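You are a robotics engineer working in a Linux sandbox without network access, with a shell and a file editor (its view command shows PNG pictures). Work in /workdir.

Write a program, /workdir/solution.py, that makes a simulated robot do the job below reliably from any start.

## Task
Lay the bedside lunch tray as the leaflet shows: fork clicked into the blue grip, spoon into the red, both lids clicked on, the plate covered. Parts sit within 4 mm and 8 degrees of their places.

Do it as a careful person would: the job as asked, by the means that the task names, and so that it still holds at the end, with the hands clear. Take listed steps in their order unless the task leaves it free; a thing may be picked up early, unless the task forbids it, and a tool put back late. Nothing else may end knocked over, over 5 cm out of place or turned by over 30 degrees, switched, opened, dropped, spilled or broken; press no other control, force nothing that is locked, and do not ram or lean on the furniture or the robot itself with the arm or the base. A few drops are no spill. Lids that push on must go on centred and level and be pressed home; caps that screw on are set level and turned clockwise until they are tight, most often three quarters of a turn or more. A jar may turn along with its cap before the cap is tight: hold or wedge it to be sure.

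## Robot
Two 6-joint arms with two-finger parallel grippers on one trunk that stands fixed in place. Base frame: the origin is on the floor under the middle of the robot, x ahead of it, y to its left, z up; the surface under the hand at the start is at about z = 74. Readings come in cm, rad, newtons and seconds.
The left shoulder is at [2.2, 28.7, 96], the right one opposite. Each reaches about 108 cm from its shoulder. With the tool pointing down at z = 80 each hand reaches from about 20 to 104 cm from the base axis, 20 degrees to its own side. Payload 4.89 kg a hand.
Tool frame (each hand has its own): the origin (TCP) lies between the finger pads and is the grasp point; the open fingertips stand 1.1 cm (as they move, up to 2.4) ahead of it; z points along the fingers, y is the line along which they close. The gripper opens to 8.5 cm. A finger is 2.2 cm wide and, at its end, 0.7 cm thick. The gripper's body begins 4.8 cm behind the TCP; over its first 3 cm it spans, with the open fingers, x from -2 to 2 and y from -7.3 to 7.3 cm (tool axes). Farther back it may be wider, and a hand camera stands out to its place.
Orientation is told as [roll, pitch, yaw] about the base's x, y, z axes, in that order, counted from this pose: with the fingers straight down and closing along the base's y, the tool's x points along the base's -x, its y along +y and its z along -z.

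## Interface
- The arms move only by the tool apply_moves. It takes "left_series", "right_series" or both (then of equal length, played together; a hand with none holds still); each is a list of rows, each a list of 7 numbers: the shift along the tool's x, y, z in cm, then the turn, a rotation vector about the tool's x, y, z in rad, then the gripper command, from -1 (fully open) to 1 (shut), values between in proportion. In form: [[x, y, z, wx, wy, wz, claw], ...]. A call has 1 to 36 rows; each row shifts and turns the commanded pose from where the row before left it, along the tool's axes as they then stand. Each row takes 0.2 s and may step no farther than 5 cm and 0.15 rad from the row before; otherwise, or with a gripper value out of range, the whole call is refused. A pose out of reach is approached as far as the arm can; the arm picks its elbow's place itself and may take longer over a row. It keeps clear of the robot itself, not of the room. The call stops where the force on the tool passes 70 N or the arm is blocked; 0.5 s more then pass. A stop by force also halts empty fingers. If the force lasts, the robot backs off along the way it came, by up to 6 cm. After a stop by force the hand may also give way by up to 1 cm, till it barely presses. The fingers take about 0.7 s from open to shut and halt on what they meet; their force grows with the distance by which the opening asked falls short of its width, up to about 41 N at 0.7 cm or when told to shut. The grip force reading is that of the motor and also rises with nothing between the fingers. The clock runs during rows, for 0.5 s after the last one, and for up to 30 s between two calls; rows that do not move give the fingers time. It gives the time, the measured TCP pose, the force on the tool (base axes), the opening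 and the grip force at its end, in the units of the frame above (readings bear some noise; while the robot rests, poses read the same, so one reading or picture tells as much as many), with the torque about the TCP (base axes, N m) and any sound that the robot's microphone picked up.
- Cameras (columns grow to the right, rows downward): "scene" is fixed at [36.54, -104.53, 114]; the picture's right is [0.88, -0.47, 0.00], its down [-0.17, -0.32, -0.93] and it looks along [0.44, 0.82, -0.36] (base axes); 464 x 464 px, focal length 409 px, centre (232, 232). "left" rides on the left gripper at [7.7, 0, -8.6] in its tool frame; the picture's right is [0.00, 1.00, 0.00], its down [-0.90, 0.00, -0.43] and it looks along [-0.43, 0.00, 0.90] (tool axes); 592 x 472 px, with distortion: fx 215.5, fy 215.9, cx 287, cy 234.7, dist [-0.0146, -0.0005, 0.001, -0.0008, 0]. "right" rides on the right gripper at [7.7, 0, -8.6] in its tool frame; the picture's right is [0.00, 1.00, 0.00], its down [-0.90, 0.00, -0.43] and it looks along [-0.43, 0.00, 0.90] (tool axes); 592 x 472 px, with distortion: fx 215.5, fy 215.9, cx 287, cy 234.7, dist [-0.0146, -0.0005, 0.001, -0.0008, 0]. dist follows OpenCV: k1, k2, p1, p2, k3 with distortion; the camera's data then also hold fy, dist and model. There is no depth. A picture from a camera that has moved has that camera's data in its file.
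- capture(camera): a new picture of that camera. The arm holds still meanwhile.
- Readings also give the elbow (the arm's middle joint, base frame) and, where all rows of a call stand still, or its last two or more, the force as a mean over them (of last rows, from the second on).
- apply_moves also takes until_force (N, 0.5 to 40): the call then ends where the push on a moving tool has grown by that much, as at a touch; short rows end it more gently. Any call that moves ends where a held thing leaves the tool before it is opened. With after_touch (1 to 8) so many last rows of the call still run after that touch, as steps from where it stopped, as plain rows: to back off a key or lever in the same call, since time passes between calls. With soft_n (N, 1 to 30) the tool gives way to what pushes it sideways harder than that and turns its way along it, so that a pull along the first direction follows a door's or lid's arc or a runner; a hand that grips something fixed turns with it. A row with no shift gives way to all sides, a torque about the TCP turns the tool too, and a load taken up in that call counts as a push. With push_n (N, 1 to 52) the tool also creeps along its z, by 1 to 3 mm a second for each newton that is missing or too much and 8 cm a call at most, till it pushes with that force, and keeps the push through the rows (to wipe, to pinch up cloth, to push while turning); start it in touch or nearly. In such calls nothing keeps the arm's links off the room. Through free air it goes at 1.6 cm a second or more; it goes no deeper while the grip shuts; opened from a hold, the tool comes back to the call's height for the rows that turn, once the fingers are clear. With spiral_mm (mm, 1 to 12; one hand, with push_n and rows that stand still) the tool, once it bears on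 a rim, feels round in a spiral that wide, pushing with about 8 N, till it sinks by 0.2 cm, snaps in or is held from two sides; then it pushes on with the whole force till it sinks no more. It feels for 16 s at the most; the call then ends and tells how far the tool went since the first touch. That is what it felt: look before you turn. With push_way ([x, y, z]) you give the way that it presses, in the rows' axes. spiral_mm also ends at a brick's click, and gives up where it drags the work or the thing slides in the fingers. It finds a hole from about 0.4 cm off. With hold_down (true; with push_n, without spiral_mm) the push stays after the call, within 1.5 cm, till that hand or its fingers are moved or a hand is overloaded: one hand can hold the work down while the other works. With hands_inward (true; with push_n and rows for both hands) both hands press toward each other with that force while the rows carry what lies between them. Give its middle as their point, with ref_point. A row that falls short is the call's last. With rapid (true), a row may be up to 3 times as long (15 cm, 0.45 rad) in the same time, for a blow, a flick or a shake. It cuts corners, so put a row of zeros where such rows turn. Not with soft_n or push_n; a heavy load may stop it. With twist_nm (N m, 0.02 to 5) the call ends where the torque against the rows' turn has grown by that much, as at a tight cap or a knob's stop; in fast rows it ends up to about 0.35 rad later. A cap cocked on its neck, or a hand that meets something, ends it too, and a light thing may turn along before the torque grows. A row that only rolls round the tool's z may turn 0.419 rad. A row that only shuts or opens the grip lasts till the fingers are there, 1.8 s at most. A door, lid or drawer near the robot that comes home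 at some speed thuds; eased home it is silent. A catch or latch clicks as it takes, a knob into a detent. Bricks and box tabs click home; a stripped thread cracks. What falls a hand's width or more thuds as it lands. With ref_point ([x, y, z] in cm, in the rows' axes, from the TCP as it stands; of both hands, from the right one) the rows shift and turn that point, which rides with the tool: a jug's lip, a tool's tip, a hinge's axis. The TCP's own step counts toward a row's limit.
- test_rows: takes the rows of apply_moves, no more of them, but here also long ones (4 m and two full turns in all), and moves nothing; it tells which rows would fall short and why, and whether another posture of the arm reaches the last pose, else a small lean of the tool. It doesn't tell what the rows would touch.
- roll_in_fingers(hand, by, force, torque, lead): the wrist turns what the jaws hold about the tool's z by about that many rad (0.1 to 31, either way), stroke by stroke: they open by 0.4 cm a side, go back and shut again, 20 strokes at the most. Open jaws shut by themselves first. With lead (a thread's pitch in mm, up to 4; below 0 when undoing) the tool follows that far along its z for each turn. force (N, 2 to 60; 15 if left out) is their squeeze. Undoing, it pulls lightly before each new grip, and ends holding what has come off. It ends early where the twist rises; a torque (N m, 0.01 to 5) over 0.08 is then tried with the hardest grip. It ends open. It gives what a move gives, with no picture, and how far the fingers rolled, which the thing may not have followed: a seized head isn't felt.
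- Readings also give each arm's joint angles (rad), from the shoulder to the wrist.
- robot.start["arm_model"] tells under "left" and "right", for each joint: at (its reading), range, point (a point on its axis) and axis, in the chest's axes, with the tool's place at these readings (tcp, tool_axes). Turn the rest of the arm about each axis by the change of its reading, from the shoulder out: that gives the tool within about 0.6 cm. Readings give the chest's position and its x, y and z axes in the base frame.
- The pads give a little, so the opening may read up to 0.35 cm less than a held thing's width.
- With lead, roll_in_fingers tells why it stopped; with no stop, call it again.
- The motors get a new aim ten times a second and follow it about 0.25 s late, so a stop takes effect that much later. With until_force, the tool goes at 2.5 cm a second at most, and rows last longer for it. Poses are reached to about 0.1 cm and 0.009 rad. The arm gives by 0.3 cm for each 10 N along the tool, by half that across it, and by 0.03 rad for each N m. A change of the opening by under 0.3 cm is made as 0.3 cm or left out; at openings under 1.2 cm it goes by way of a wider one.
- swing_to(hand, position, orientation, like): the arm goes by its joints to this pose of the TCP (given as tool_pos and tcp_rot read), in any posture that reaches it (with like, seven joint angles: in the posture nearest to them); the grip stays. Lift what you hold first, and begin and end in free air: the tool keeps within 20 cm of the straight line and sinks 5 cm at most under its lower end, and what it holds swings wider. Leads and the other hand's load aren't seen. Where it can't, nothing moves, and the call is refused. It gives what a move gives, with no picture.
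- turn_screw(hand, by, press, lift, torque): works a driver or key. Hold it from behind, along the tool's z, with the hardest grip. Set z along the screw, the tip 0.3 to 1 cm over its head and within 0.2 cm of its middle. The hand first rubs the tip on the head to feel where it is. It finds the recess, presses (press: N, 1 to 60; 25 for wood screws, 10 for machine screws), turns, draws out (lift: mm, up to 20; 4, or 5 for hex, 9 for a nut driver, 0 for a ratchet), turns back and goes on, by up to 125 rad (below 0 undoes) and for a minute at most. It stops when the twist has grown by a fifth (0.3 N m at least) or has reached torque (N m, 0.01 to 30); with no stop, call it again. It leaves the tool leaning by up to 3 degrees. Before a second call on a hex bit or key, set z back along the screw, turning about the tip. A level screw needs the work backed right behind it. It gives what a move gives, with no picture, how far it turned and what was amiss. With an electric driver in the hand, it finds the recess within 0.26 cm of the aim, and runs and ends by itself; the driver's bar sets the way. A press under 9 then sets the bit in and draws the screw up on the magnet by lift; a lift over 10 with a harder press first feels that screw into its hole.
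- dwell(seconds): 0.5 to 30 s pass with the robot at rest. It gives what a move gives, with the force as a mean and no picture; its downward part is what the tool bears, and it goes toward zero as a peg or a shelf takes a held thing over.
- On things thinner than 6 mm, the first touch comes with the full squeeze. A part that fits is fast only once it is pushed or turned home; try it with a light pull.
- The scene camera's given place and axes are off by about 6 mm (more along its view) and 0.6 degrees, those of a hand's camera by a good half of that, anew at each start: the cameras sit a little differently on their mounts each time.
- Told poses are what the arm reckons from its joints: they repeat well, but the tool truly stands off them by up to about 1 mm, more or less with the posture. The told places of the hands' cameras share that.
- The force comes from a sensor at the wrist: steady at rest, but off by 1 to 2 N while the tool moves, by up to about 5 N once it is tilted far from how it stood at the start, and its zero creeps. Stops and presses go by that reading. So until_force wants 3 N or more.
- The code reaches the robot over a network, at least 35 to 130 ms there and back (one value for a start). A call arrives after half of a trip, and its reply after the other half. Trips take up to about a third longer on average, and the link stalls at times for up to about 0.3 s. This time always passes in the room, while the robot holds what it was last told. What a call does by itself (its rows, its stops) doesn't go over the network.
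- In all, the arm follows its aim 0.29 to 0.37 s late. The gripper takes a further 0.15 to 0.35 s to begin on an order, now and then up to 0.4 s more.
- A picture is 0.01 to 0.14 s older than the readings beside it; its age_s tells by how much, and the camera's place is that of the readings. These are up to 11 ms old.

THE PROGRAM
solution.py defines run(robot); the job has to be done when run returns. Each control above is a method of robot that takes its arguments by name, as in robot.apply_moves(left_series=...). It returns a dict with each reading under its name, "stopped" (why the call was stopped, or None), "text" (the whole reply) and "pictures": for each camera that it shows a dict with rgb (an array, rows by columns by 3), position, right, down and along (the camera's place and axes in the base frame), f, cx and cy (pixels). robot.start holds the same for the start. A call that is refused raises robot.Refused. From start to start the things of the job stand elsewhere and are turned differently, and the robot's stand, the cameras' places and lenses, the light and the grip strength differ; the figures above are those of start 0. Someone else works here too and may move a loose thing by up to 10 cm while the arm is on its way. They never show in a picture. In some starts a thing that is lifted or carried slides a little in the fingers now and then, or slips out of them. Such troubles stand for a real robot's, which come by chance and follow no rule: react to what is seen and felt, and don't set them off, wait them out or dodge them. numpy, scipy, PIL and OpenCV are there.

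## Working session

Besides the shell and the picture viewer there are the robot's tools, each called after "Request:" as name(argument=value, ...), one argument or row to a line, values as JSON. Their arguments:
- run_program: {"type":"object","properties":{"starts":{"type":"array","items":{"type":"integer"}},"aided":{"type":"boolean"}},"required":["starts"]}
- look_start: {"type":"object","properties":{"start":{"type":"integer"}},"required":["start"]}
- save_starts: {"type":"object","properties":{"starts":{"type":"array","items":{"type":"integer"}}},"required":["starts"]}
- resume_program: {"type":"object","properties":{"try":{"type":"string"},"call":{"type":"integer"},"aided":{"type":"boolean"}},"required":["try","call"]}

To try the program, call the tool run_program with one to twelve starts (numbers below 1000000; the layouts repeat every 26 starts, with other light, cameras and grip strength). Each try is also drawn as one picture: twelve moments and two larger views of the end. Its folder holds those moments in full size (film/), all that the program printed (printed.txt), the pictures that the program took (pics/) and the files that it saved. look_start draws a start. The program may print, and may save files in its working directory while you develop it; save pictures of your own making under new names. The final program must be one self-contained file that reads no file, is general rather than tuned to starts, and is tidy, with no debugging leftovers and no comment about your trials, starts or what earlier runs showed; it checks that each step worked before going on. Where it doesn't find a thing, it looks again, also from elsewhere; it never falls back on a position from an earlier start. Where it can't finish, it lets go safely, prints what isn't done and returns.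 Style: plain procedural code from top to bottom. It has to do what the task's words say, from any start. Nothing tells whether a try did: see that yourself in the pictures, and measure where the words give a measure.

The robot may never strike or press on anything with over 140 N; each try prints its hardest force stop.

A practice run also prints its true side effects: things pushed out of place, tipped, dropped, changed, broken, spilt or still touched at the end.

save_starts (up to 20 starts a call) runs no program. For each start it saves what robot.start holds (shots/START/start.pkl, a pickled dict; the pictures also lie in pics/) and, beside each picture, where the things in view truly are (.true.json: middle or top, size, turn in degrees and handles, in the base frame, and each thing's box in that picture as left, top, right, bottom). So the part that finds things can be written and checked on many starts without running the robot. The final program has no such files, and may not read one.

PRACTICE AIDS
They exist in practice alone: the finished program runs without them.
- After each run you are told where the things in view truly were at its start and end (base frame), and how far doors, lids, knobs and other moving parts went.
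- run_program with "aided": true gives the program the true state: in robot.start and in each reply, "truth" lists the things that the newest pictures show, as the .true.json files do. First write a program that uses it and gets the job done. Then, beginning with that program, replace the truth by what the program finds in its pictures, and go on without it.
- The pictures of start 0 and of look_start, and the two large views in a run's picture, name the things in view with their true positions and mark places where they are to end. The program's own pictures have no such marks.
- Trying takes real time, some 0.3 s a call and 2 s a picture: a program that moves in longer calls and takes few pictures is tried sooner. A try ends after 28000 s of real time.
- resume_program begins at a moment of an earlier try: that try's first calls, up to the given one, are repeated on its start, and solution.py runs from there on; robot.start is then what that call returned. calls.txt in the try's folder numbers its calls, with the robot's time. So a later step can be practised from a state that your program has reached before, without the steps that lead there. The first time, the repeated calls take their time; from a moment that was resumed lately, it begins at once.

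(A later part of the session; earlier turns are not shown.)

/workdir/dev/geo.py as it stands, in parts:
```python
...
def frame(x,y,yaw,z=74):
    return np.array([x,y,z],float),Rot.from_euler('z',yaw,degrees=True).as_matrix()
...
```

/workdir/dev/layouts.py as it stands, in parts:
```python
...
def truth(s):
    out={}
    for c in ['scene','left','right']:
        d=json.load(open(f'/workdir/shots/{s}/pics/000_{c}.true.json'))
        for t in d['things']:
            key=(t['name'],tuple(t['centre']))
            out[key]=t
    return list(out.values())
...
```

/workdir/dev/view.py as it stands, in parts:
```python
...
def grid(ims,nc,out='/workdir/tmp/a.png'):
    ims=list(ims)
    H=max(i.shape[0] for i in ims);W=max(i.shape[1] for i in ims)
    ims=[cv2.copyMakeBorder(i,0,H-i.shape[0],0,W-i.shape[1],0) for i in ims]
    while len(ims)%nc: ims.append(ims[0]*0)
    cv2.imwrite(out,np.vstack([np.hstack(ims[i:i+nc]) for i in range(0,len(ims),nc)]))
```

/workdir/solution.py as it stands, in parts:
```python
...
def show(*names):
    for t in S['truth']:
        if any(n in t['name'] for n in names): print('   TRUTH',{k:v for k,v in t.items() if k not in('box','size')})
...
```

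View /workdir/tmp/a.png

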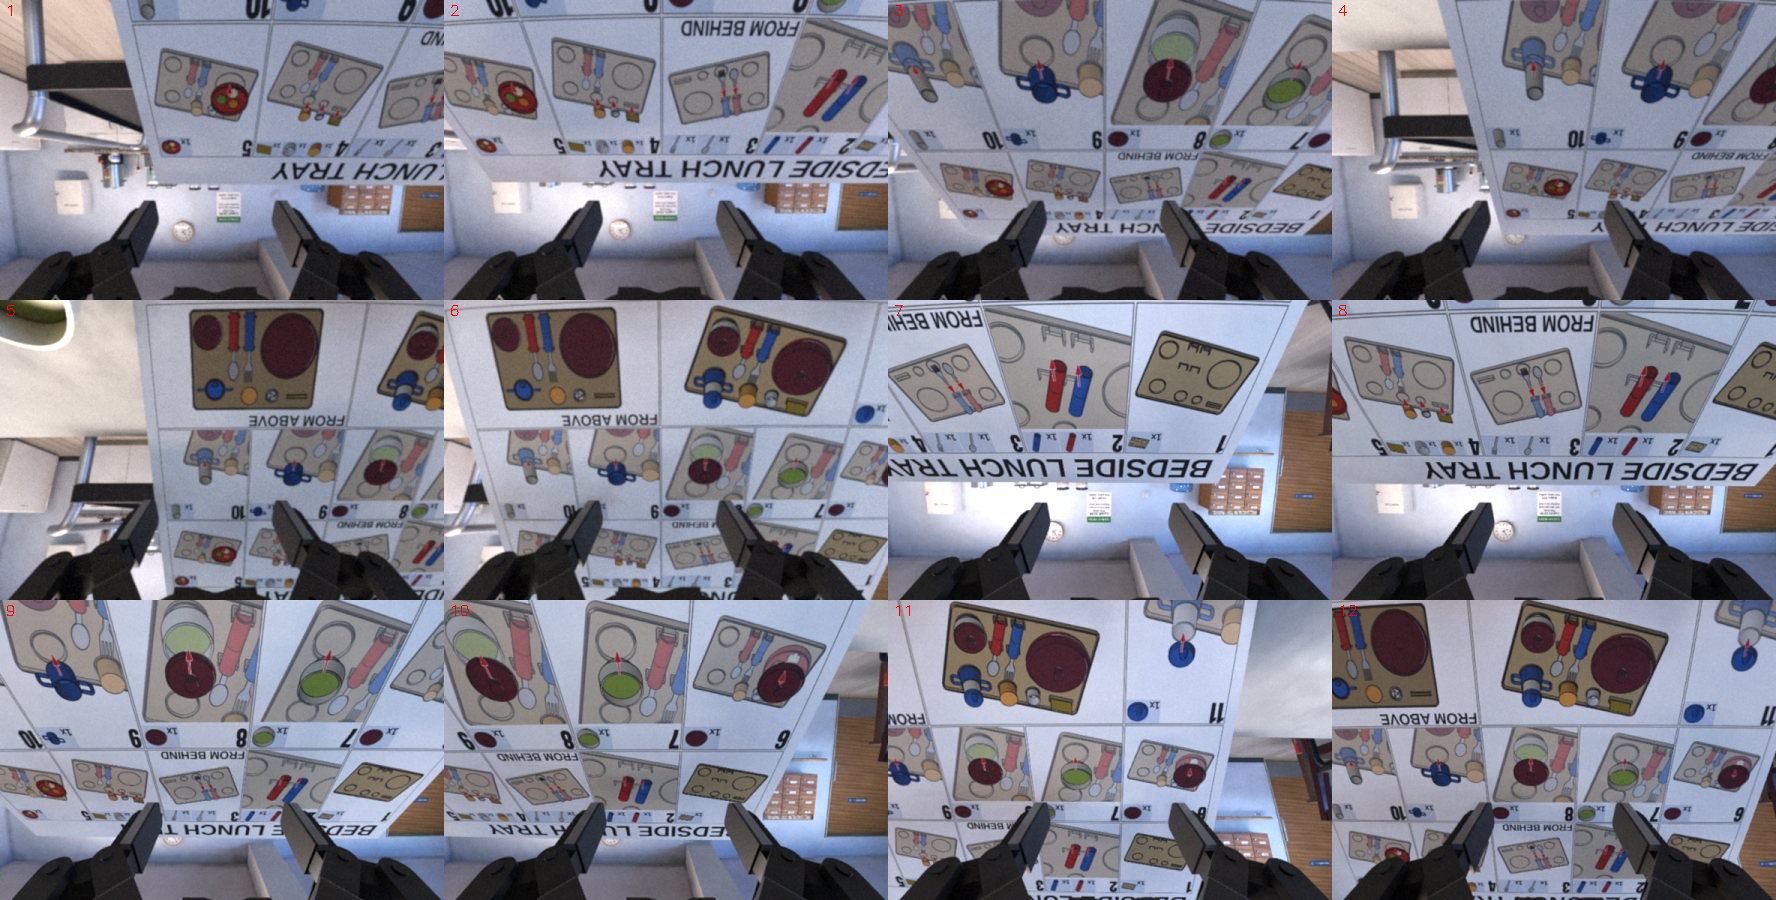

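```bash
mkdir -p /workdir/src; cd /workdir/src; cat > a_model.py <<'E'
"""Lay the bedside lunch tray in the order of its leaflet.

Lengths are in cm and poses are 4 x 4 matrices in the base frame. A part's own
frame has z up and its origin under its middle; the tray's x points to the
diner's right and its y away from the diner. A step that goes wrong raises
RuntimeError, and is then tried again from what the cameras show.
"""
import cv2
import numpy as np
from scipy.ndimage import gaussian_filter1d
from scipy.optimize import least_squares
from scipy.spatial.transform import Rotation

TABLE = 74.0
SIDE = {"left": 1, "right": -1}
OTHER = {"left": "right", "right": "left"}
inv = np.linalg.inv
norm = np.linalg.norm

STATE = {}  # the robot, its newest reading, the jaw commands and camera mounts
WORLD = {}  # name -> pose of every thing that has been found
HELD = {}  # hand -> (name, pose of that part in the tool frame)


# ------------------------------------------------------------------- poses

def pose(x=0.0, y=0.0, z=0.0, yaw=0.0, pitch=0.0, roll=0.0):
    """Make a pose from a position and angles in degrees."""
    result = np.eye(4)
    result[:3, :3] = Rotation.from_euler("xyz", [roll, pitch, yaw], degrees=True).as_matrix()
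    result[:3, 3] = x, y, z
    return result


def twist(vector):
    """Make a pose from a shift and a rotation vector."""
    result = pose(*vector[:3])
    result[:3, :3] = Rotation.from_rotvec(vector[3:]).as_matrix()
    return result


def untwist(frame):
    return np.r_[frame[:3, 3], Rotation.from_matrix(frame[:3, :3]).as_rotvec()]


def place(frames, points):
    """Carry points from one frame, or from each of many, into the base frame."""
    return points @ np.swapaxes(frames[..., :3, :3], -1, -2) + frames[..., None, :3, 3]


def heading(frame):
    return np.degrees(np.arctan2(frame[1, 0], frame[0, 0]))


def distance(first, second):
    return norm(first[:3, 3] - second[:3, 3])


DOWN = pose(pitch=180)


# ------------------------------------------------------------------ shapes

def ring(radius, z, x=0.0, y=0.0):
    angle = np.linspace(0, 2 * np.pi, 49)
    return np.c_[x + radius * np.cos(angle), y + radius * np.sin(angle), np.full(49, z)]


def turned(*profile, x=0.0, y=0.0):
    """Points on a round solid, given as (radius, height) pairs."""
    return np.concatenate([ring(radius, z, x, y) for radius, z in profile])


def block(xs, ys, zs, end=None):
    """Points that fill a box; it tapers if another rectangle ends it."""
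    def spread(span):
        return np.linspace(*span, int(abs(span[1] - span[0])) + 2)
    a, b, c = (grid.ravel() for grid in np.meshgrid(spread(xs), spread(ys), spread(zs)))
    if end is not None:
        share = (c - zs[0]) / (zs[1] - zs[0])
        a = a + share * (end[0][0] + (a - xs[0]) * np.diff(end[0]) / np.diff(xs) - a)
        b = b + share * (end[1][0] + (b - ys[0]) * np.diff(end[1]) / np.diff(ys) - b)
    return np.c_[a, b, c]


FLOOR = 0.7
RINGS = {"plate": (-10.5, -4.0, 6.33), "bowl": (14.6, -8.0, 3.34), "holder": (12.5, 7.8, 3.24),
         "pot": (1.2, 9.8, 2.58), "cup": (-6.2, 9.8, 1.98)}
CRADLES = {"blue grip": 1.8, "red grip": 6.6}
LEAN = pose(roll=-27)
GRIP = [turned((1.4, 0), (1.4, 10))]
HANDLE = block((-0.52, 0.52), (-6.6, 1.6), (0, 0.25))

# Every thing is a list of convex pieces. Cutlery has its origin where it is held.
SOLIDS = {
    "tray": [block((-20, 20), (-14, 14), (0, FLOOR)), block((-18, -11), (9.2, 10.4), (0, 1.6))]
    + [block((-20, 20), (14 * s, 13.3 * s), (0, 1.63)) for s in (1, -1)]
    + [block((20 * s, 19.3 * s), (-14, 14), (0, 1.63)) for s in (1, -1)]
    + [block((x + 1.45 * s, x + 1.8 * s), (y - 0.3, y + 0.3), (0, 2.9))
       for x in CRADLES.values() for s in (1, -1) for y in (-4, -12)],
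    "leaflet": [place(LEAN, block((-20.5, 20.5), (0, 0.5), (z, z + 2))) for z in range(0, 30, 2)],
    "rest": [block((-4.2, 4.2), (-5.35, 4.3), (0, 0.6)), block((-4.2, 4.2), (-5.2, -4.3), (0, 1.4))],
    "stand": [block((-3.8, 3.8), (-2, 2), (0, 0.8)), block((-3.4, 3.4), (-0.7, 0.7), (0.8, 2))],
    "blue grip": GRIP,
    "red grip": GRIP,
    "fork": [HANDLE, np.r_[block((-0.52, 0.52), (1.5, 1.6), (0, 0.25)),
                           block((-1.27, 1.27), (2.9, 4.0), (0, 0.25))],
             block((-1.22, 1.22), (4.0, 7.2), (0.2, 0.5))],
    "spoon": [HANDLE, turned((1.65, 0.3), (0.8, -0.2)) * [1, 1.58, 1] + [0, 4.0, 0]],
    "pot": [turned((2.2, 0), (2.6, 4.4))],
    "cup": [turned((1.6, 0), (2.0, 3.0))],
    "card": [block((-3, 3), (-0.2, 0.2), (0, 5))],
    "plate": [turned((8.1, 0.4), (8.3, 3.2))],
    "cover": [turned((8.8, 0), (8.8, 1.1), (8.0, 2.0), (1.2, 3.1)), turned((1.15, 3.1), (1.45, 5.5))],
    "bowl": [turned((3.0, 0), (4.2, 1.6), (4.2, 4.7))],
    "bowl lid": [turned((4.55, 0), (4.55, 1.1)), turned((1.05, 1.1), (1.25, 3.0))],
    "holder": [turned((2.9, 0), (2.9, 5.0))]
    + [block((3.0 * s, 6.1 * s), (-0.4, 0.4), (1.5, 4.8)) for s in (1, -1)],
    "beaker": [turned((2.45, 0), (2.45, 9.2))],
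    "spout lid": [turned((2.8, 0), (2.8, 1.3)), turned((0.9, 1.3), (0.7, 3.4), y=-1.4)],
}

# How each part is taken: the jaws close along y after a turn by one of the spins.
# width: between the pads; squeeze: opening asked; gap: opening on the way in and out;
# out, height: where the pads meet it; floor: lowest height for a fingertip;
# lean: most tilt of the tool; period: turn that leaves the part looking the same.
ALL_ROUND = range(0, 360, 15)
GRASPS = {name: dict(zip(("width", "squeeze", "gap", "out", "height", "floor", "lean", "period", "spins"), row))
          for name, row in {
    "blue grip": (2.8, 0.0, 5.0, 0.0, 5.5, 3.7, 70, 15, ALL_ROUND),
    "red grip": (2.8, 0.0, 5.0, 0.0, 5.5, 3.7, 70, 15, ALL_ROUND),
    "fork": (1.0, 0.0, 3.0, 0.0, 0.1, -0.45, 0, 360, (90,)),
    "spoon": (1.0, 0.0, 3.0, 0.0, 0.1, -0.45, 0, 360, (90,)),
    "pot": (5.05, 4.7, 7.0, 0.0, 4.0, 1.8, 50, 15, ALL_ROUND),
    "cup": (3.85, 3.5, 5.8, 0.0, 2.7, 1.0, 50, 15, ALL_ROUND),
    "card": (6.0, 5.65, 7.6, 0.0, 3.5, 1.8, 50, 360, (90, 270)),
    "plate": (0.5, 0.0, 2.4, 8.1, 2.6, 1.2, 20, 360, ALL_ROUND),
    "cover": (2.9, 0.0, 5.2, 0.0, 5.1, 3.4, 40, 15, ALL_ROUND),
    "bowl": (0.45, 0.0, 2.4, 4.0, 4.3, 3.0, 40, 15, ALL_ROUND),
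    "bowl lid": (2.5, 0.0, 4.8, 0.0, 2.7, 1.35, 50, 15, ALL_ROUND),
    "holder": (5.8, 0.0, 7.6, 0.0, 3.6, 1.6, 50, 180, (0, 180)),
    "beaker": (4.9, 0.0, 6.8, 0.0, 7.7, 5.4, 50, 15, ALL_ROUND),
    "spout lid": (5.6, 0.0, 7.4, 0.0, 1.0, 0.25, 20, 360, ALL_ROUND),
}.items()}

# The leaflet's steps in order: part -> (what it goes on, its pose there).
STEPS = {
    "blue grip": ("tray", pose(CRADLES["blue grip"], -13.1, 2.6, roll=-90)),
    "red grip": ("tray", pose(CRADLES["red grip"], -13.1, 2.6, roll=-90)),
    "fork": ("blue grip", pose(0, 0.12, 11.6, roll=90)),
    "spoon": ("red grip", pose(0, 0.12, 11.6, roll=90)),
    "pot": ("tray", pose(*RINGS["pot"][:2], FLOOR)),
    "cup": ("tray", pose(*RINGS["cup"][:2], FLOOR)),
    "card": ("tray", pose(-14.5, 9.8, FLOOR)),
    "plate": ("tray", pose(*RINGS["plate"][:2], FLOOR)),
    "cover": ("plate", pose(z=2.4)),
    "bowl": ("tray", pose(*RINGS["bowl"][:2], FLOOR)),
    "bowl lid": ("bowl", pose(z=4.2)),
    "holder": ("tray", pose(*RINGS["holder"][:2], FLOOR)),
    "beaker": ("holder", pose(z=0.4)),
    "spout lid": ("beaker", pose(z=8.4)),
}


def tip_ahead(width):
    """How far the fingertips stand ahead of the TCP at this opening."""
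    return np.sqrt(5.7 ** 2 - (width / 2 - 0.6) ** 2) - 3.3


def hand_pieces(width):
    """The gripper in its tool frame: two fingers, two linkages, body, cable block, camera."""
    half, tip = width / 2, tip_ahead(width)
    finger = np.r_[block((-1.1, 1.1), (half, half + 0.7), (tip, tip - 3.9)),
                   block((-0.7, 0.7), (half + 0.7, half + 1.25), (tip - 1.2, tip - 3.9))]
    linkage = block((-1.4, 1.4), (half + 0.2, half + 3.0), (tip - 3.9, -8.5), ((-2, 2), (1.0, 7.2)))
    body = np.r_[block((-2, 2), (-2.4, 2.4), (-4.8, -8.5)), turned((3.9, -8.8), (3.9, -13))[::3]]
    return [finger, finger * [1, -1, 1], linkage, linkage * [1, -1, 1], body,
            block((-5.6, -3), (-2.2, 2.2), (-7.5, -12.6)), block((6.3, 9.9), (-2.2, 2.2), (-7.8, -11.6))]

E
cat > b_plan.py <<'E'

# ---------------------------------------------------------------- planning

CELL, CORNER, CELLS = 0.2, np.array([20.0, -90.0]), np.array([620, 900])
MARGINS = np.array([0.0, 0.2, 0.6, 1.0, 1.6, 2.4])
BALL = np.array([p for p in np.ndindex(3, 3, 3) if p != (1, 1, 1)]) - 1.0
BALL /= norm(BALL, axis=1, keepdims=True)


def tool(hand):
    """The measured pose of a hand's TCP."""
    reading = STATE["reading"]
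    return pose(*reading[hand + "_tool_pos"], *np.degrees(reading[hand + "_tcp_rot"])[::-1]) @ DOWN


def opening(hand):
    return STATE["reading"][hand + "_grip_width"]


def arm(hand, tools):
    """Solve the arm for many tool poses: points along its links, spare reach and wrist roll."""
    side, base = SIDE[hand], STATE["shoulder"][hand]
    ahead = tools[:, :3, 2]
    wrist = tools[:, :3, 3] - 24.22 * ahead
    x, y = (wrist - base)[:, :2].T
    azimuth = np.arctan2(y, x) + side * np.arcsin(np.minimum(13.4 / np.hypot(x, y), 1))
    out = np.c_[np.cos(azimuth), np.sin(azimuth), 0 * azimuth]
    across = np.cross([0, 0, 1], out)
    axis = np.cross(ahead, across)
    bend = norm(axis, axis=1)
    axis /= bend[:, None] + 1e-9
    knuckle = wrist - 10 * axis
    far, high = ((knuckle - base) * out).sum(1), knuckle[:, 2] - base[2]
    span = np.hypot(far, high)
    rise = np.arctan2(high, far) + np.arccos(np.clip((42.5 ** 2 + span ** 2 - 39.2 ** 2) / (85 * span), -1, 1))
    elbow = base + 42.5 * (np.cos(rise)[:, None] * out + np.sin(rise)[:, None] * [0, 0, 1])
    links = [wrist + k * ahead for k in (-3, 4, 9)] + [knuckle + k * axis for k in (-3, 5)]
    links += [knuckle + side * k * across for k in (6, 13)]
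    links += [knuckle + side * 12.7 * across + k * (elbow - knuckle - side * 12.7 * across)
              for k in (0.15, 0.3, 0.45, 0.6, 0.8, 1.0)]
    roll = np.degrees(np.arctan2((axis * tools[:, :3, 1]).sum(1), -(axis * tools[:, :3, 0]).sum(1)))
    spare = np.where((bend > 0.4) & (far > 22) & (np.abs(roll) < 168), 81.7 - span, -1.0)
    return np.stack(links, 1), spare, roll


def arm_pieces(hand, frame):
    """A whole arm as convex pieces, with room for the robot's own collision check."""
    links = arm(hand, frame[None])[0][0]
    pieces = [place(frame, piece) for piece in hand_pieces(opening(hand))]
    return ([(piece[:, None] + 1.5 * BALL).reshape(-1, 3) for piece in pieces]
            + [centre + 8.0 * BALL for centre in links])


def relief(hand, skip=(), extra=()):
    """Height maps of all that stands in this hand's way, widened by each of the margins."""
    pieces = [place(frame, piece) for name, frame in WORLD.items() if name not in skip
              for piece in SOLIDS[name]]
    pieces += arm_pieces(OTHER[hand], tool(OTHER[hand])) + list(extra)
    heights = np.full(CELLS, TABLE, np.float32)
    for piece in sorted(pieces, key=lambda points: points[:, 2].max()):
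        cells = np.round((piece[:, 1::-1] - CORNER[::-1]) / CELL).astype(np.int32)
        cv2.fillConvexPoly(heights, cv2.convexHull(cells), float(piece[:, 2].max()))
    sizes = 2 * np.round(MARGINS[1:] / CELL).astype(int) + 1
    return np.stack([cv2.dilate(heights, cv2.getStructuringElement(cv2.MORPH_ELLIPSE, (size, size)))
                     for size in sizes])


def headroom(maps, points):
    """Least height of each set of points over each of the maps."""
    cells = np.clip(np.round((points[..., :2] - CORNER) / CELL).astype(int), 0, CELLS - 1)
    return (points[..., 2] - maps[:, cells[..., 0], cells[..., 1]]).min(-1)


def arm_points(links):
    return (links[:, :, None] + 5.0 * BALL[BALL[:, 2] <= 0]).reshape(len(links), -1, 3)


def strain(hand, tools, width, maps):
    """Cost of standing at each tool pose; infinite if out of reach or touching anything."""
    links, spare, roll = arm(hand, tools)
    cost = np.full(len(tools), np.inf)
    ok = spare > 0.6
    if ok.any():
        pieces = hand_pieces(width)
        fingers, body, limb = (
            MARGINS[(headroom(maps, points) > least).sum(0)] for points, least in (
                (place(tools[ok], np.concatenate(pieces[:2])), 0.1),
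                (place(tools[ok], np.concatenate(pieces[2:])), 0.6), (arm_points(links[ok]), 1.5)))
        cost[ok] = np.where((fingers > 0) & (body > 0.5) & (limb > 1.5),
                            0.8 / (fingers + 0.05) + 1.5 / (body + 0.05) + 1.5 / spare[ok]
                            + 0.5 * (roll[ok] / 150) ** 4, np.inf)
    return cost


def backed_off(tools, share=1.0):
    """The pose from which the hand looks at its target and starts its approach."""
    return pose(z=4.0 * share) @ tools @ pose(z=-3.5 * share)


def approach_strain(hand, tools, width, maps):
    cost = strain(hand, tools, width, maps)
    for share in (0.4, 1.0):
        ok = np.isfinite(cost)
        cost[ok] += 0.2 * strain(hand, backed_off(tools[ok], share), width, maps)
    return cost


def blend(start, end, shares, winding=0):
    """Poses between two poses. The turn about the vertical is taken apart, so loads stay level."""
    x, y, z, w = Rotation.from_matrix(end[:3, :3] @ start[:3, :3].T).as_quat()
    turn = (np.degrees(2 * np.arctan2(z, w)) + 180) % 360 - 180 + 360 * winding
    tip = Rotation.from_matrix((pose(yaw=-turn) @ end)[:3, :3] @ start[:3, :3].T).as_rotvec()
    frames = np.tile(np.eye(4), (len(shares), 1, 1))
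    turns = Rotation.from_rotvec(np.outer(shares, [0, 0, np.radians(turn)]))
    frames[:, :3, :3] = (turns * Rotation.from_rotvec(np.outer(shares, tip))).as_matrix() @ start[:3, :3]
    frames[:, :3, 3] = start[:3, 3] + np.outer(shares, end[:3, 3] - start[:3, 3])
    return frames


def route(hand, start, end, width, maps, load=()):
    """Poses that lead up, across and down again, clear of everything; None if there is no way."""
    cloud = np.concatenate(hand_pieces(width) + list(load))
    shares = np.linspace(0, 1, 41)
    homeward = np.r_[(STATE["shoulder"][hand] - (start[:3, 3] + end[:3, 3]) / 2)[:2], 0]
    best, best_cost = None, np.inf
    for winding in (0, 1, -1):
        for bow in (0, 6, 14, 24):
            frames = blend(start, end, shares, winding)
            frames[:, :3, 3] += bow * np.outer(np.sin(np.pi * shares) ** 2, homeward / norm(homeward)) ** 1
            links, _, roll = arm(hand, frames)
            if np.abs(np.diff(roll)).max() > 90:
                continue
            points = np.concatenate([place(frames, cloud), arm_points(links)], 1)
            needed = frames[:, 2, 3] + 1.8 - headroom(maps[-2:-1], points)[0]
            frames[:, 2, 3] = np.maximum(frames[:, 2, 3], needed.max())
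            path = np.concatenate([start[None], frames, end[None]])
            cost = norm(np.diff(path[:, :3, 3], axis=0) * [1, 1, 3], axis=1).sum()
            if cost < best_cost and arm(hand, frames)[1].min() > 0.3:
                best, best_cost = path, cost
            if best is not None and needed.max() < TABLE + 22:
                return best
    return best


def grasp_pose(spec, spin, lean, out):
    """Tool pose, in the part's frame, that puts the pads on the part."""
    slant = np.radians(abs(lean))
    depth = min(1.7, (spec["height"] - spec["floor"] - 1.1 * np.sin(slant)) / np.cos(slant))
    return (pose(yaw=spin) @ pose(0, out, spec["height"], pitch=lean) @ DOWN
            @ pose(z=depth - tip_ahead(spec["width"])))


def plan(name, goal, hands=("left", "right")):
    """Choose a hand and a grasp that suit both ends of a transfer.

    Gives (hand, grasp in the part's frame, turn of the part at the goal), or None.
    """
    spec = GRASPS[name]
    options = np.array([(spin, lean, out) for spin in spec["spins"]
                        for lean in range(-spec["lean"], spec["lean"] + 1, 10)
                        for out in {spec["out"], -spec["out"]}])
    grasps = np.array([grasp_pose(spec, *option) for option in options])
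    spins, leans, outs = options.T
    turns = spins[None] - spins[:, None]
    alike = (turns % spec["period"] == 0) & (leans == leans[:, None]) & (outs == outs[:, None])
    takes, puts = WORLD[name] @ grasps, goal @ grasps
    swing = np.arccos(np.clip(takes[:, :3, 1] @ puts[:, :3, 1].T, -1, 1))
    choices = []
    for hand in hands:
        maps = relief(hand, skip=[name])
        here = approach_strain(hand, takes, spec["gap"], maps)
        there = approach_strain(hand, puts, spec["width"] + 1.1, maps)
        here += 4 * (1 + takes[:, 2, 2]) + 2 * np.maximum(takes[:, 2, 0], 0)
        there += 4 * (1 + puts[:, 2, 2]) + 4 * np.abs(puts[:, 2, 1])
        costs = np.where(alike, here[:, None] + there + 0.15 * swing, np.inf)
        for take in np.argsort(costs.min(1))[:12]:
            if np.isfinite(costs[take].min()):
                choices.append((costs[take].min(), hand, take, costs[take].argmin(), maps))
    for cost, hand, take, put, maps in sorted(choices, key=lambda choice: choice[0]):
        load = [place(inv(grasps[take]), piece) for piece in SOLIDS[name]]
        if route(hand, takes[take], puts[put], spec["width"], maps, load) is not None:
            STATE["debug"] = (round(cost, 1), hand, options[take].tolist(), options[put][0])
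            return hand, grasps[take], pose(yaw=turns[take, put])
    return None

E
cat > c_move.py <<'E'

# ------------------------------------------------------------------ motion

def send(hand, rows, **options):
    """Play rows of (shift, turn) on one hand and keep the reading."""
    series = [[float(value) for value in row] + [STATE["claw"][hand]] for row in rows]
    STATE["reading"] = STATE["robot"].apply_moves(**{hand + "_series": series}, **options)
    for holder, (name, in_tool) in HELD.items():
        WORLD[name] = tool(holder) @ in_tool
    return STATE["reading"]["stopped"]


def follow(hand, path, step=3.5, **options):
    """Move through the poses of a path, in rows of at most step cm; give the reason of a stop."""
    legs = np.array([untwist(inv(a) @ b) for a, b in zip(path, path[1:])])
    marks = np.r_[0, np.cumsum(np.maximum(norm(legs[:, :3], axis=1) / step,
                                          norm(legs[:, 3:], axis=1) / 0.12) + 1e-6)]
    frames = []
    for mark in np.linspace(0, marks[-1], int(marks[-1]) + 2):
        leg = min(np.searchsorted(marks, mark, "right"), len(legs)) - 1
        frames.append(path[leg] @ twist(legs[leg] * (mark - marks[leg]) / (marks[leg + 1] - marks[leg])))
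    rows = [untwist(inv(a) @ b) for a, b in zip(frames, frames[1:])]
    if not options:
        rows.append(np.zeros(6))
    for first in range(0, len(rows), 36):
        stopped = send(hand, rows[first:first + 36], **options)
        if stopped:
            return stopped
    return None


def move(hand, end, step=2.0, **options):
    return follow(hand, [tool(hand), end], step, **options)


def settle(hand, end):
    """Move to a pose through free air and work off what the arm falls short of it."""
    for _ in range(4):
        error = untwist(inv(tool(hand)) @ end)
        if norm(error[:3]) < 0.035 and norm(error[3:]) < 0.006:
            return
        if move(hand, end):
            raise RuntimeError("the %s hand was stopped" % hand)
    if distance(tool(hand), end) > 0.5:
        raise RuntimeError("the %s hand does not get to its place" % hand)


def travel(hand, end):
    """Go to a pose over whatever stands between."""
    name, in_tool = HELD.get(hand, (None, None))
    load = [place(in_tool, piece) for piece in SOLIDS.get(name, ())]
    path = route(hand, tool(hand), end, opening(hand), relief(hand, skip=[name]), load)
    if path is None:
        raise RuntimeError("no free way for the %s hand" % hand)
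    if follow(hand, path, 2.5 if name else 4.0) or distance(tool(hand), end) > 3:
        raise RuntimeError("the %s hand was stopped on its way" % hand)


def jaws(hand, width):
    """Ask for an opening and wait till the fingers stand."""
    claw = float(np.clip(1 - width / 4.25, -1, 1))
    if claw != STATE["claw"][hand]:
        STATE["claw"][hand] = claw
        send(hand, np.zeros((2, 6)))


def park(hand):
    """Take a hand to its own side, high and out of the other's way."""
    end = pose(46, 50 * SIDE[hand], 103) @ DOWN
    if distance(tool(hand), end) > 2:
        travel(hand, end)


def begin(robot):
    for table in (STATE, WORLD, HELD):
        table.clear()
    start = robot.start
    STATE.update(robot=robot, reading=start, claw={}, shoulder={}, mount={})
    for hand in SIDE:
        STATE["claw"][hand] = -1.0
        STATE["mount"][hand] = np.eye(4)
        STATE["shoulder"][hand] = np.add(start["chest position"], start["arm_model"][hand]["point"][0])


CAMERA = np.array([[0, -0.9027, -0.4303, 7.685], [1, 0, 0, 0], [0, -0.4303, 0.9027, -8.566], [0, 0, 0, 1]])


def viewpoint(target, away, yaw, lean):
    """Tool pose whose camera has the target in the free part of its picture, that far away."""
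    sight = CAMERA[:3, 3] + away * np.array([-0.14, 0, 0.99])
    return pose(*target, yaw, lean) @ DOWN @ pose(*-sight)

E
cd ..; cat > tmp/survey.py <<'E'
import pickle
def snap(h,tag):
    r=STATE['robot'].capture(camera=h); STATE['n']=STATE.get('n',0)+1
    pickle.dump((r['pictures'][h],r.get('truth'),{k:v for k,v in STATE['reading'].items() if k not in('pictures','arm_model')},h),open('snap_%03d_%s.pkl'%(STATE['n'],tag),'wb'))
    for t in r.get('truth',[]):
        if t['name']=='bedside tray': STATE['tray']=t['centre']
def run(robot):
    begin(robot)
    park('left')
    for h,spots in(('right',((60,-42,108,0),(90,-42,106,-12),(86,-12,107,-12),(62,-12,108,0))),('left',((60,38,108,0),(88,34,106,-12),(84,8,107,-12),(62,6,108,0)))):
        for x,y,z,l in spots:
            travel(h,pose(x,y,z,0,l)@DOWN); snap(h,'survey')
        x,y,_=STATE['tray']; s=SIDE[h]
        for away,yaw,lean in((26,60*-s,-20),(24,-110*-s,5),(24,130*-s,-10)):
            T=viewpoint((x,y,TABLE),away,yaw,lean)
            print(h,T[:3,3].round(1),arm(h,T[None])[1:])
            try: travel(h,T); snap(h,'calib'); print(STATE['reading'][h+'_joint angles'],distance(tool(h),T))
            except RuntimeError as e: print(e)
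        park(h)
E
cat src/a_model.py src/b_plan.py src/c_move.py tmp/survey.py > solution.py
cat > dev/fake.py <<'E'
import pickle,numpy as np
from scipy.spatial.transform import Rotation as Rot
class Fake:
    def __init__(s,start):
        s.start=pickle.load(open(f'/workdir/shots/{start}/start.pkl','rb')); s.r=dict(s.start); s.rows=0; s.calls=0; s.s=start
    def apply_moves(s,**kw):
        s.r=dict(s.r); s.calls+=1
        for h in('left','right'):
            rows=kw.get(h+'_series')
            if not rows: continue
            assert len(rows)<=36
            R=Rot.from_euler('xyz',s.r[h+'_tcp_rot']).as_matrix()@np.diag([-1.,1,-1]); p=np.array(s.r[h+'_tool_pos'],float)
            for row in rows:
                assert np.linalg.norm(row[:3])<=5 and np.linalg.norm(row[3:6])<=.15,row
                p=p+R@row[:3]; R=R@Rot.from_rotvec(row[3:6]).as_matrix(); s.rows+=1
            s.r[h+'_tool_pos']=p.tolist(); s.r[h+'_tcp_rot']=Rot.from_matrix(R@np.diag([-1.,1,-1])).as_euler('xyz').tolist(); s.r[h+'_grip_width']=4.25*(1-row[6])
        return s.r
    def capture(s,camera):
        from layouts import truth
        return dict(pictures={camera:{}},truth=truth(s.s))
E
cd tmp; python3 - <<'E'
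import sys,time; sys.path[:0]=['/workdir','/workdir/dev']
import solution,fake
for s in (0,2,5):
    t=time.time(); f=fake.Fake(s); solution.run(f); print(f.rows,f.calls,time.time()-t)
E
rm -f snap_*
```

```text
right [ 72.7 -15.   91.5] (array([24.91342366]), array([-52.49224666]))
[-0.204, 0.087, 0.0, 1.805, 1.892, 1.573, -0.204] 4.497376302897807e-14
right [ 71.8 -18.5  88.8] (array([22.16647924]), array([117.10996674]))
[-0.204, 0.087, 0.0, 1.805, 1.892, 1.573, -0.204] 6.674942990534282e-14
right [ 72.7 -12.   89.7] (array([15.8834239]), array([-119.62402537]))
[-0.204, 0.087, 0.0, 1.805, 1.892, 1.573, -0.204] 1.517719948885615e-14
left [ 72.7 -11.4  91.5] (array([12.9250044]), array([31.81795011]))
[0.279, 0.18, 0.0, 1.773, 1.951, 1.571, 0.279] 4.3944641265813476e-14
left [71.8 -7.9 88.8] (array([10.12306396]), array([-136.94804811]))
[0.279, 0.18, 0.0, 1.773, 1.951, 1.571, 0.279] 1.0247977962118835e-13
left [ 72.7 -14.4  89.7] (array([3.22071735]), array([101.48228318]))
[0.279, 0.18, 0.0, 1.773, 1.951, 1.571, 0.279] 4.266955553143359e-14
256 17 0.6000299453735352
right [73.7  1.7 91.5] (array([17.35926681]), array([-38.87713944]))
[-0.012, 0.438, 0.0, 1.396, 1.834, 1.571, -0.012] 4.0351070721557915e-14
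right [72.8 -1.8 88.8] (array([14.52784034]), array([130.05662576]))
[-0.012, 0.438, 0.0, 1.396, 1.834, 1.571, -0.012] 7.262589915129444e-14
right [73.7  4.7 89.7] (array([7.78166006]), array([-107.83387897]))
[-0.012, 0.438, 0.0, 1.396, 1.834, 1.571, -0.012] 1.2912843588325743e-13
left [73.7  5.3 91.5] (array([20.54845921]), array([44.32303152]))
[-0.262, 0.286, 0.0, 1.669, 1.955, 1.571, -0.262] 9.325450455155737e-14
left [72.8  8.8 88.8] (array([17.72754267]), array([-124.82466659]))
[-0.262, 0.286, 0.0, 1.669, 1.955, 1.571, -0.262] 1.432144669219779e-13
left [73.7  2.3 89.7] (array([11.14274225]), array([112.61979103]))
[-0.262, 0.286, 0.0, 1.669, 1.955, 1.571, -0.262] 1.0127668391544966e-13
255 17 0.5888643264770508
right [ 78.5 -11.8  91.5] (array([18.52452066]), array([-50.33417869]))
[-0.241, 0.197, 0.0, 1.627, 1.826, 1.571, -0.241] 2.8916994303251375e-14
right [ 77.6 -15.3  88.8] (array([15.76158089]), array([119.050097]))
[-0.241, 0.197, 0.0, 1.627, 1.826, 1.571, -0.241] 8.409131438145767e-14
right [78.5 -8.8 89.7] (array([9.46359248]), array([-118.11406269]))
[-0.241, 0.197, 0.0, 1.627, 1.826, 1.571, -0.241] 7.78360568894479e-14
left [78.5 -8.2 91.5] (array([9.9897301]), array([35.65172926]))
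[0.101, 0.284, 0.0, 1.667, 1.951, 1.571, 0.103] 1.6758116906701664e-14
left [77.6 -4.7 88.8] (array([7.17540104]), array([-133.16089607]))
[0.101, 0.284, 0.0, 1.667, 1.951, 1.571, 0.103] 2.5618982671915014e-14
left [ 78.5 -11.2  89.7] (array([0.38712481]), array([105.11687003]))
[0.101, 0.284, 0.0, 1.667, 1.951, 1.571, 0.103] 4.081757258616412e-14
255 17 0.6153566837310791
```

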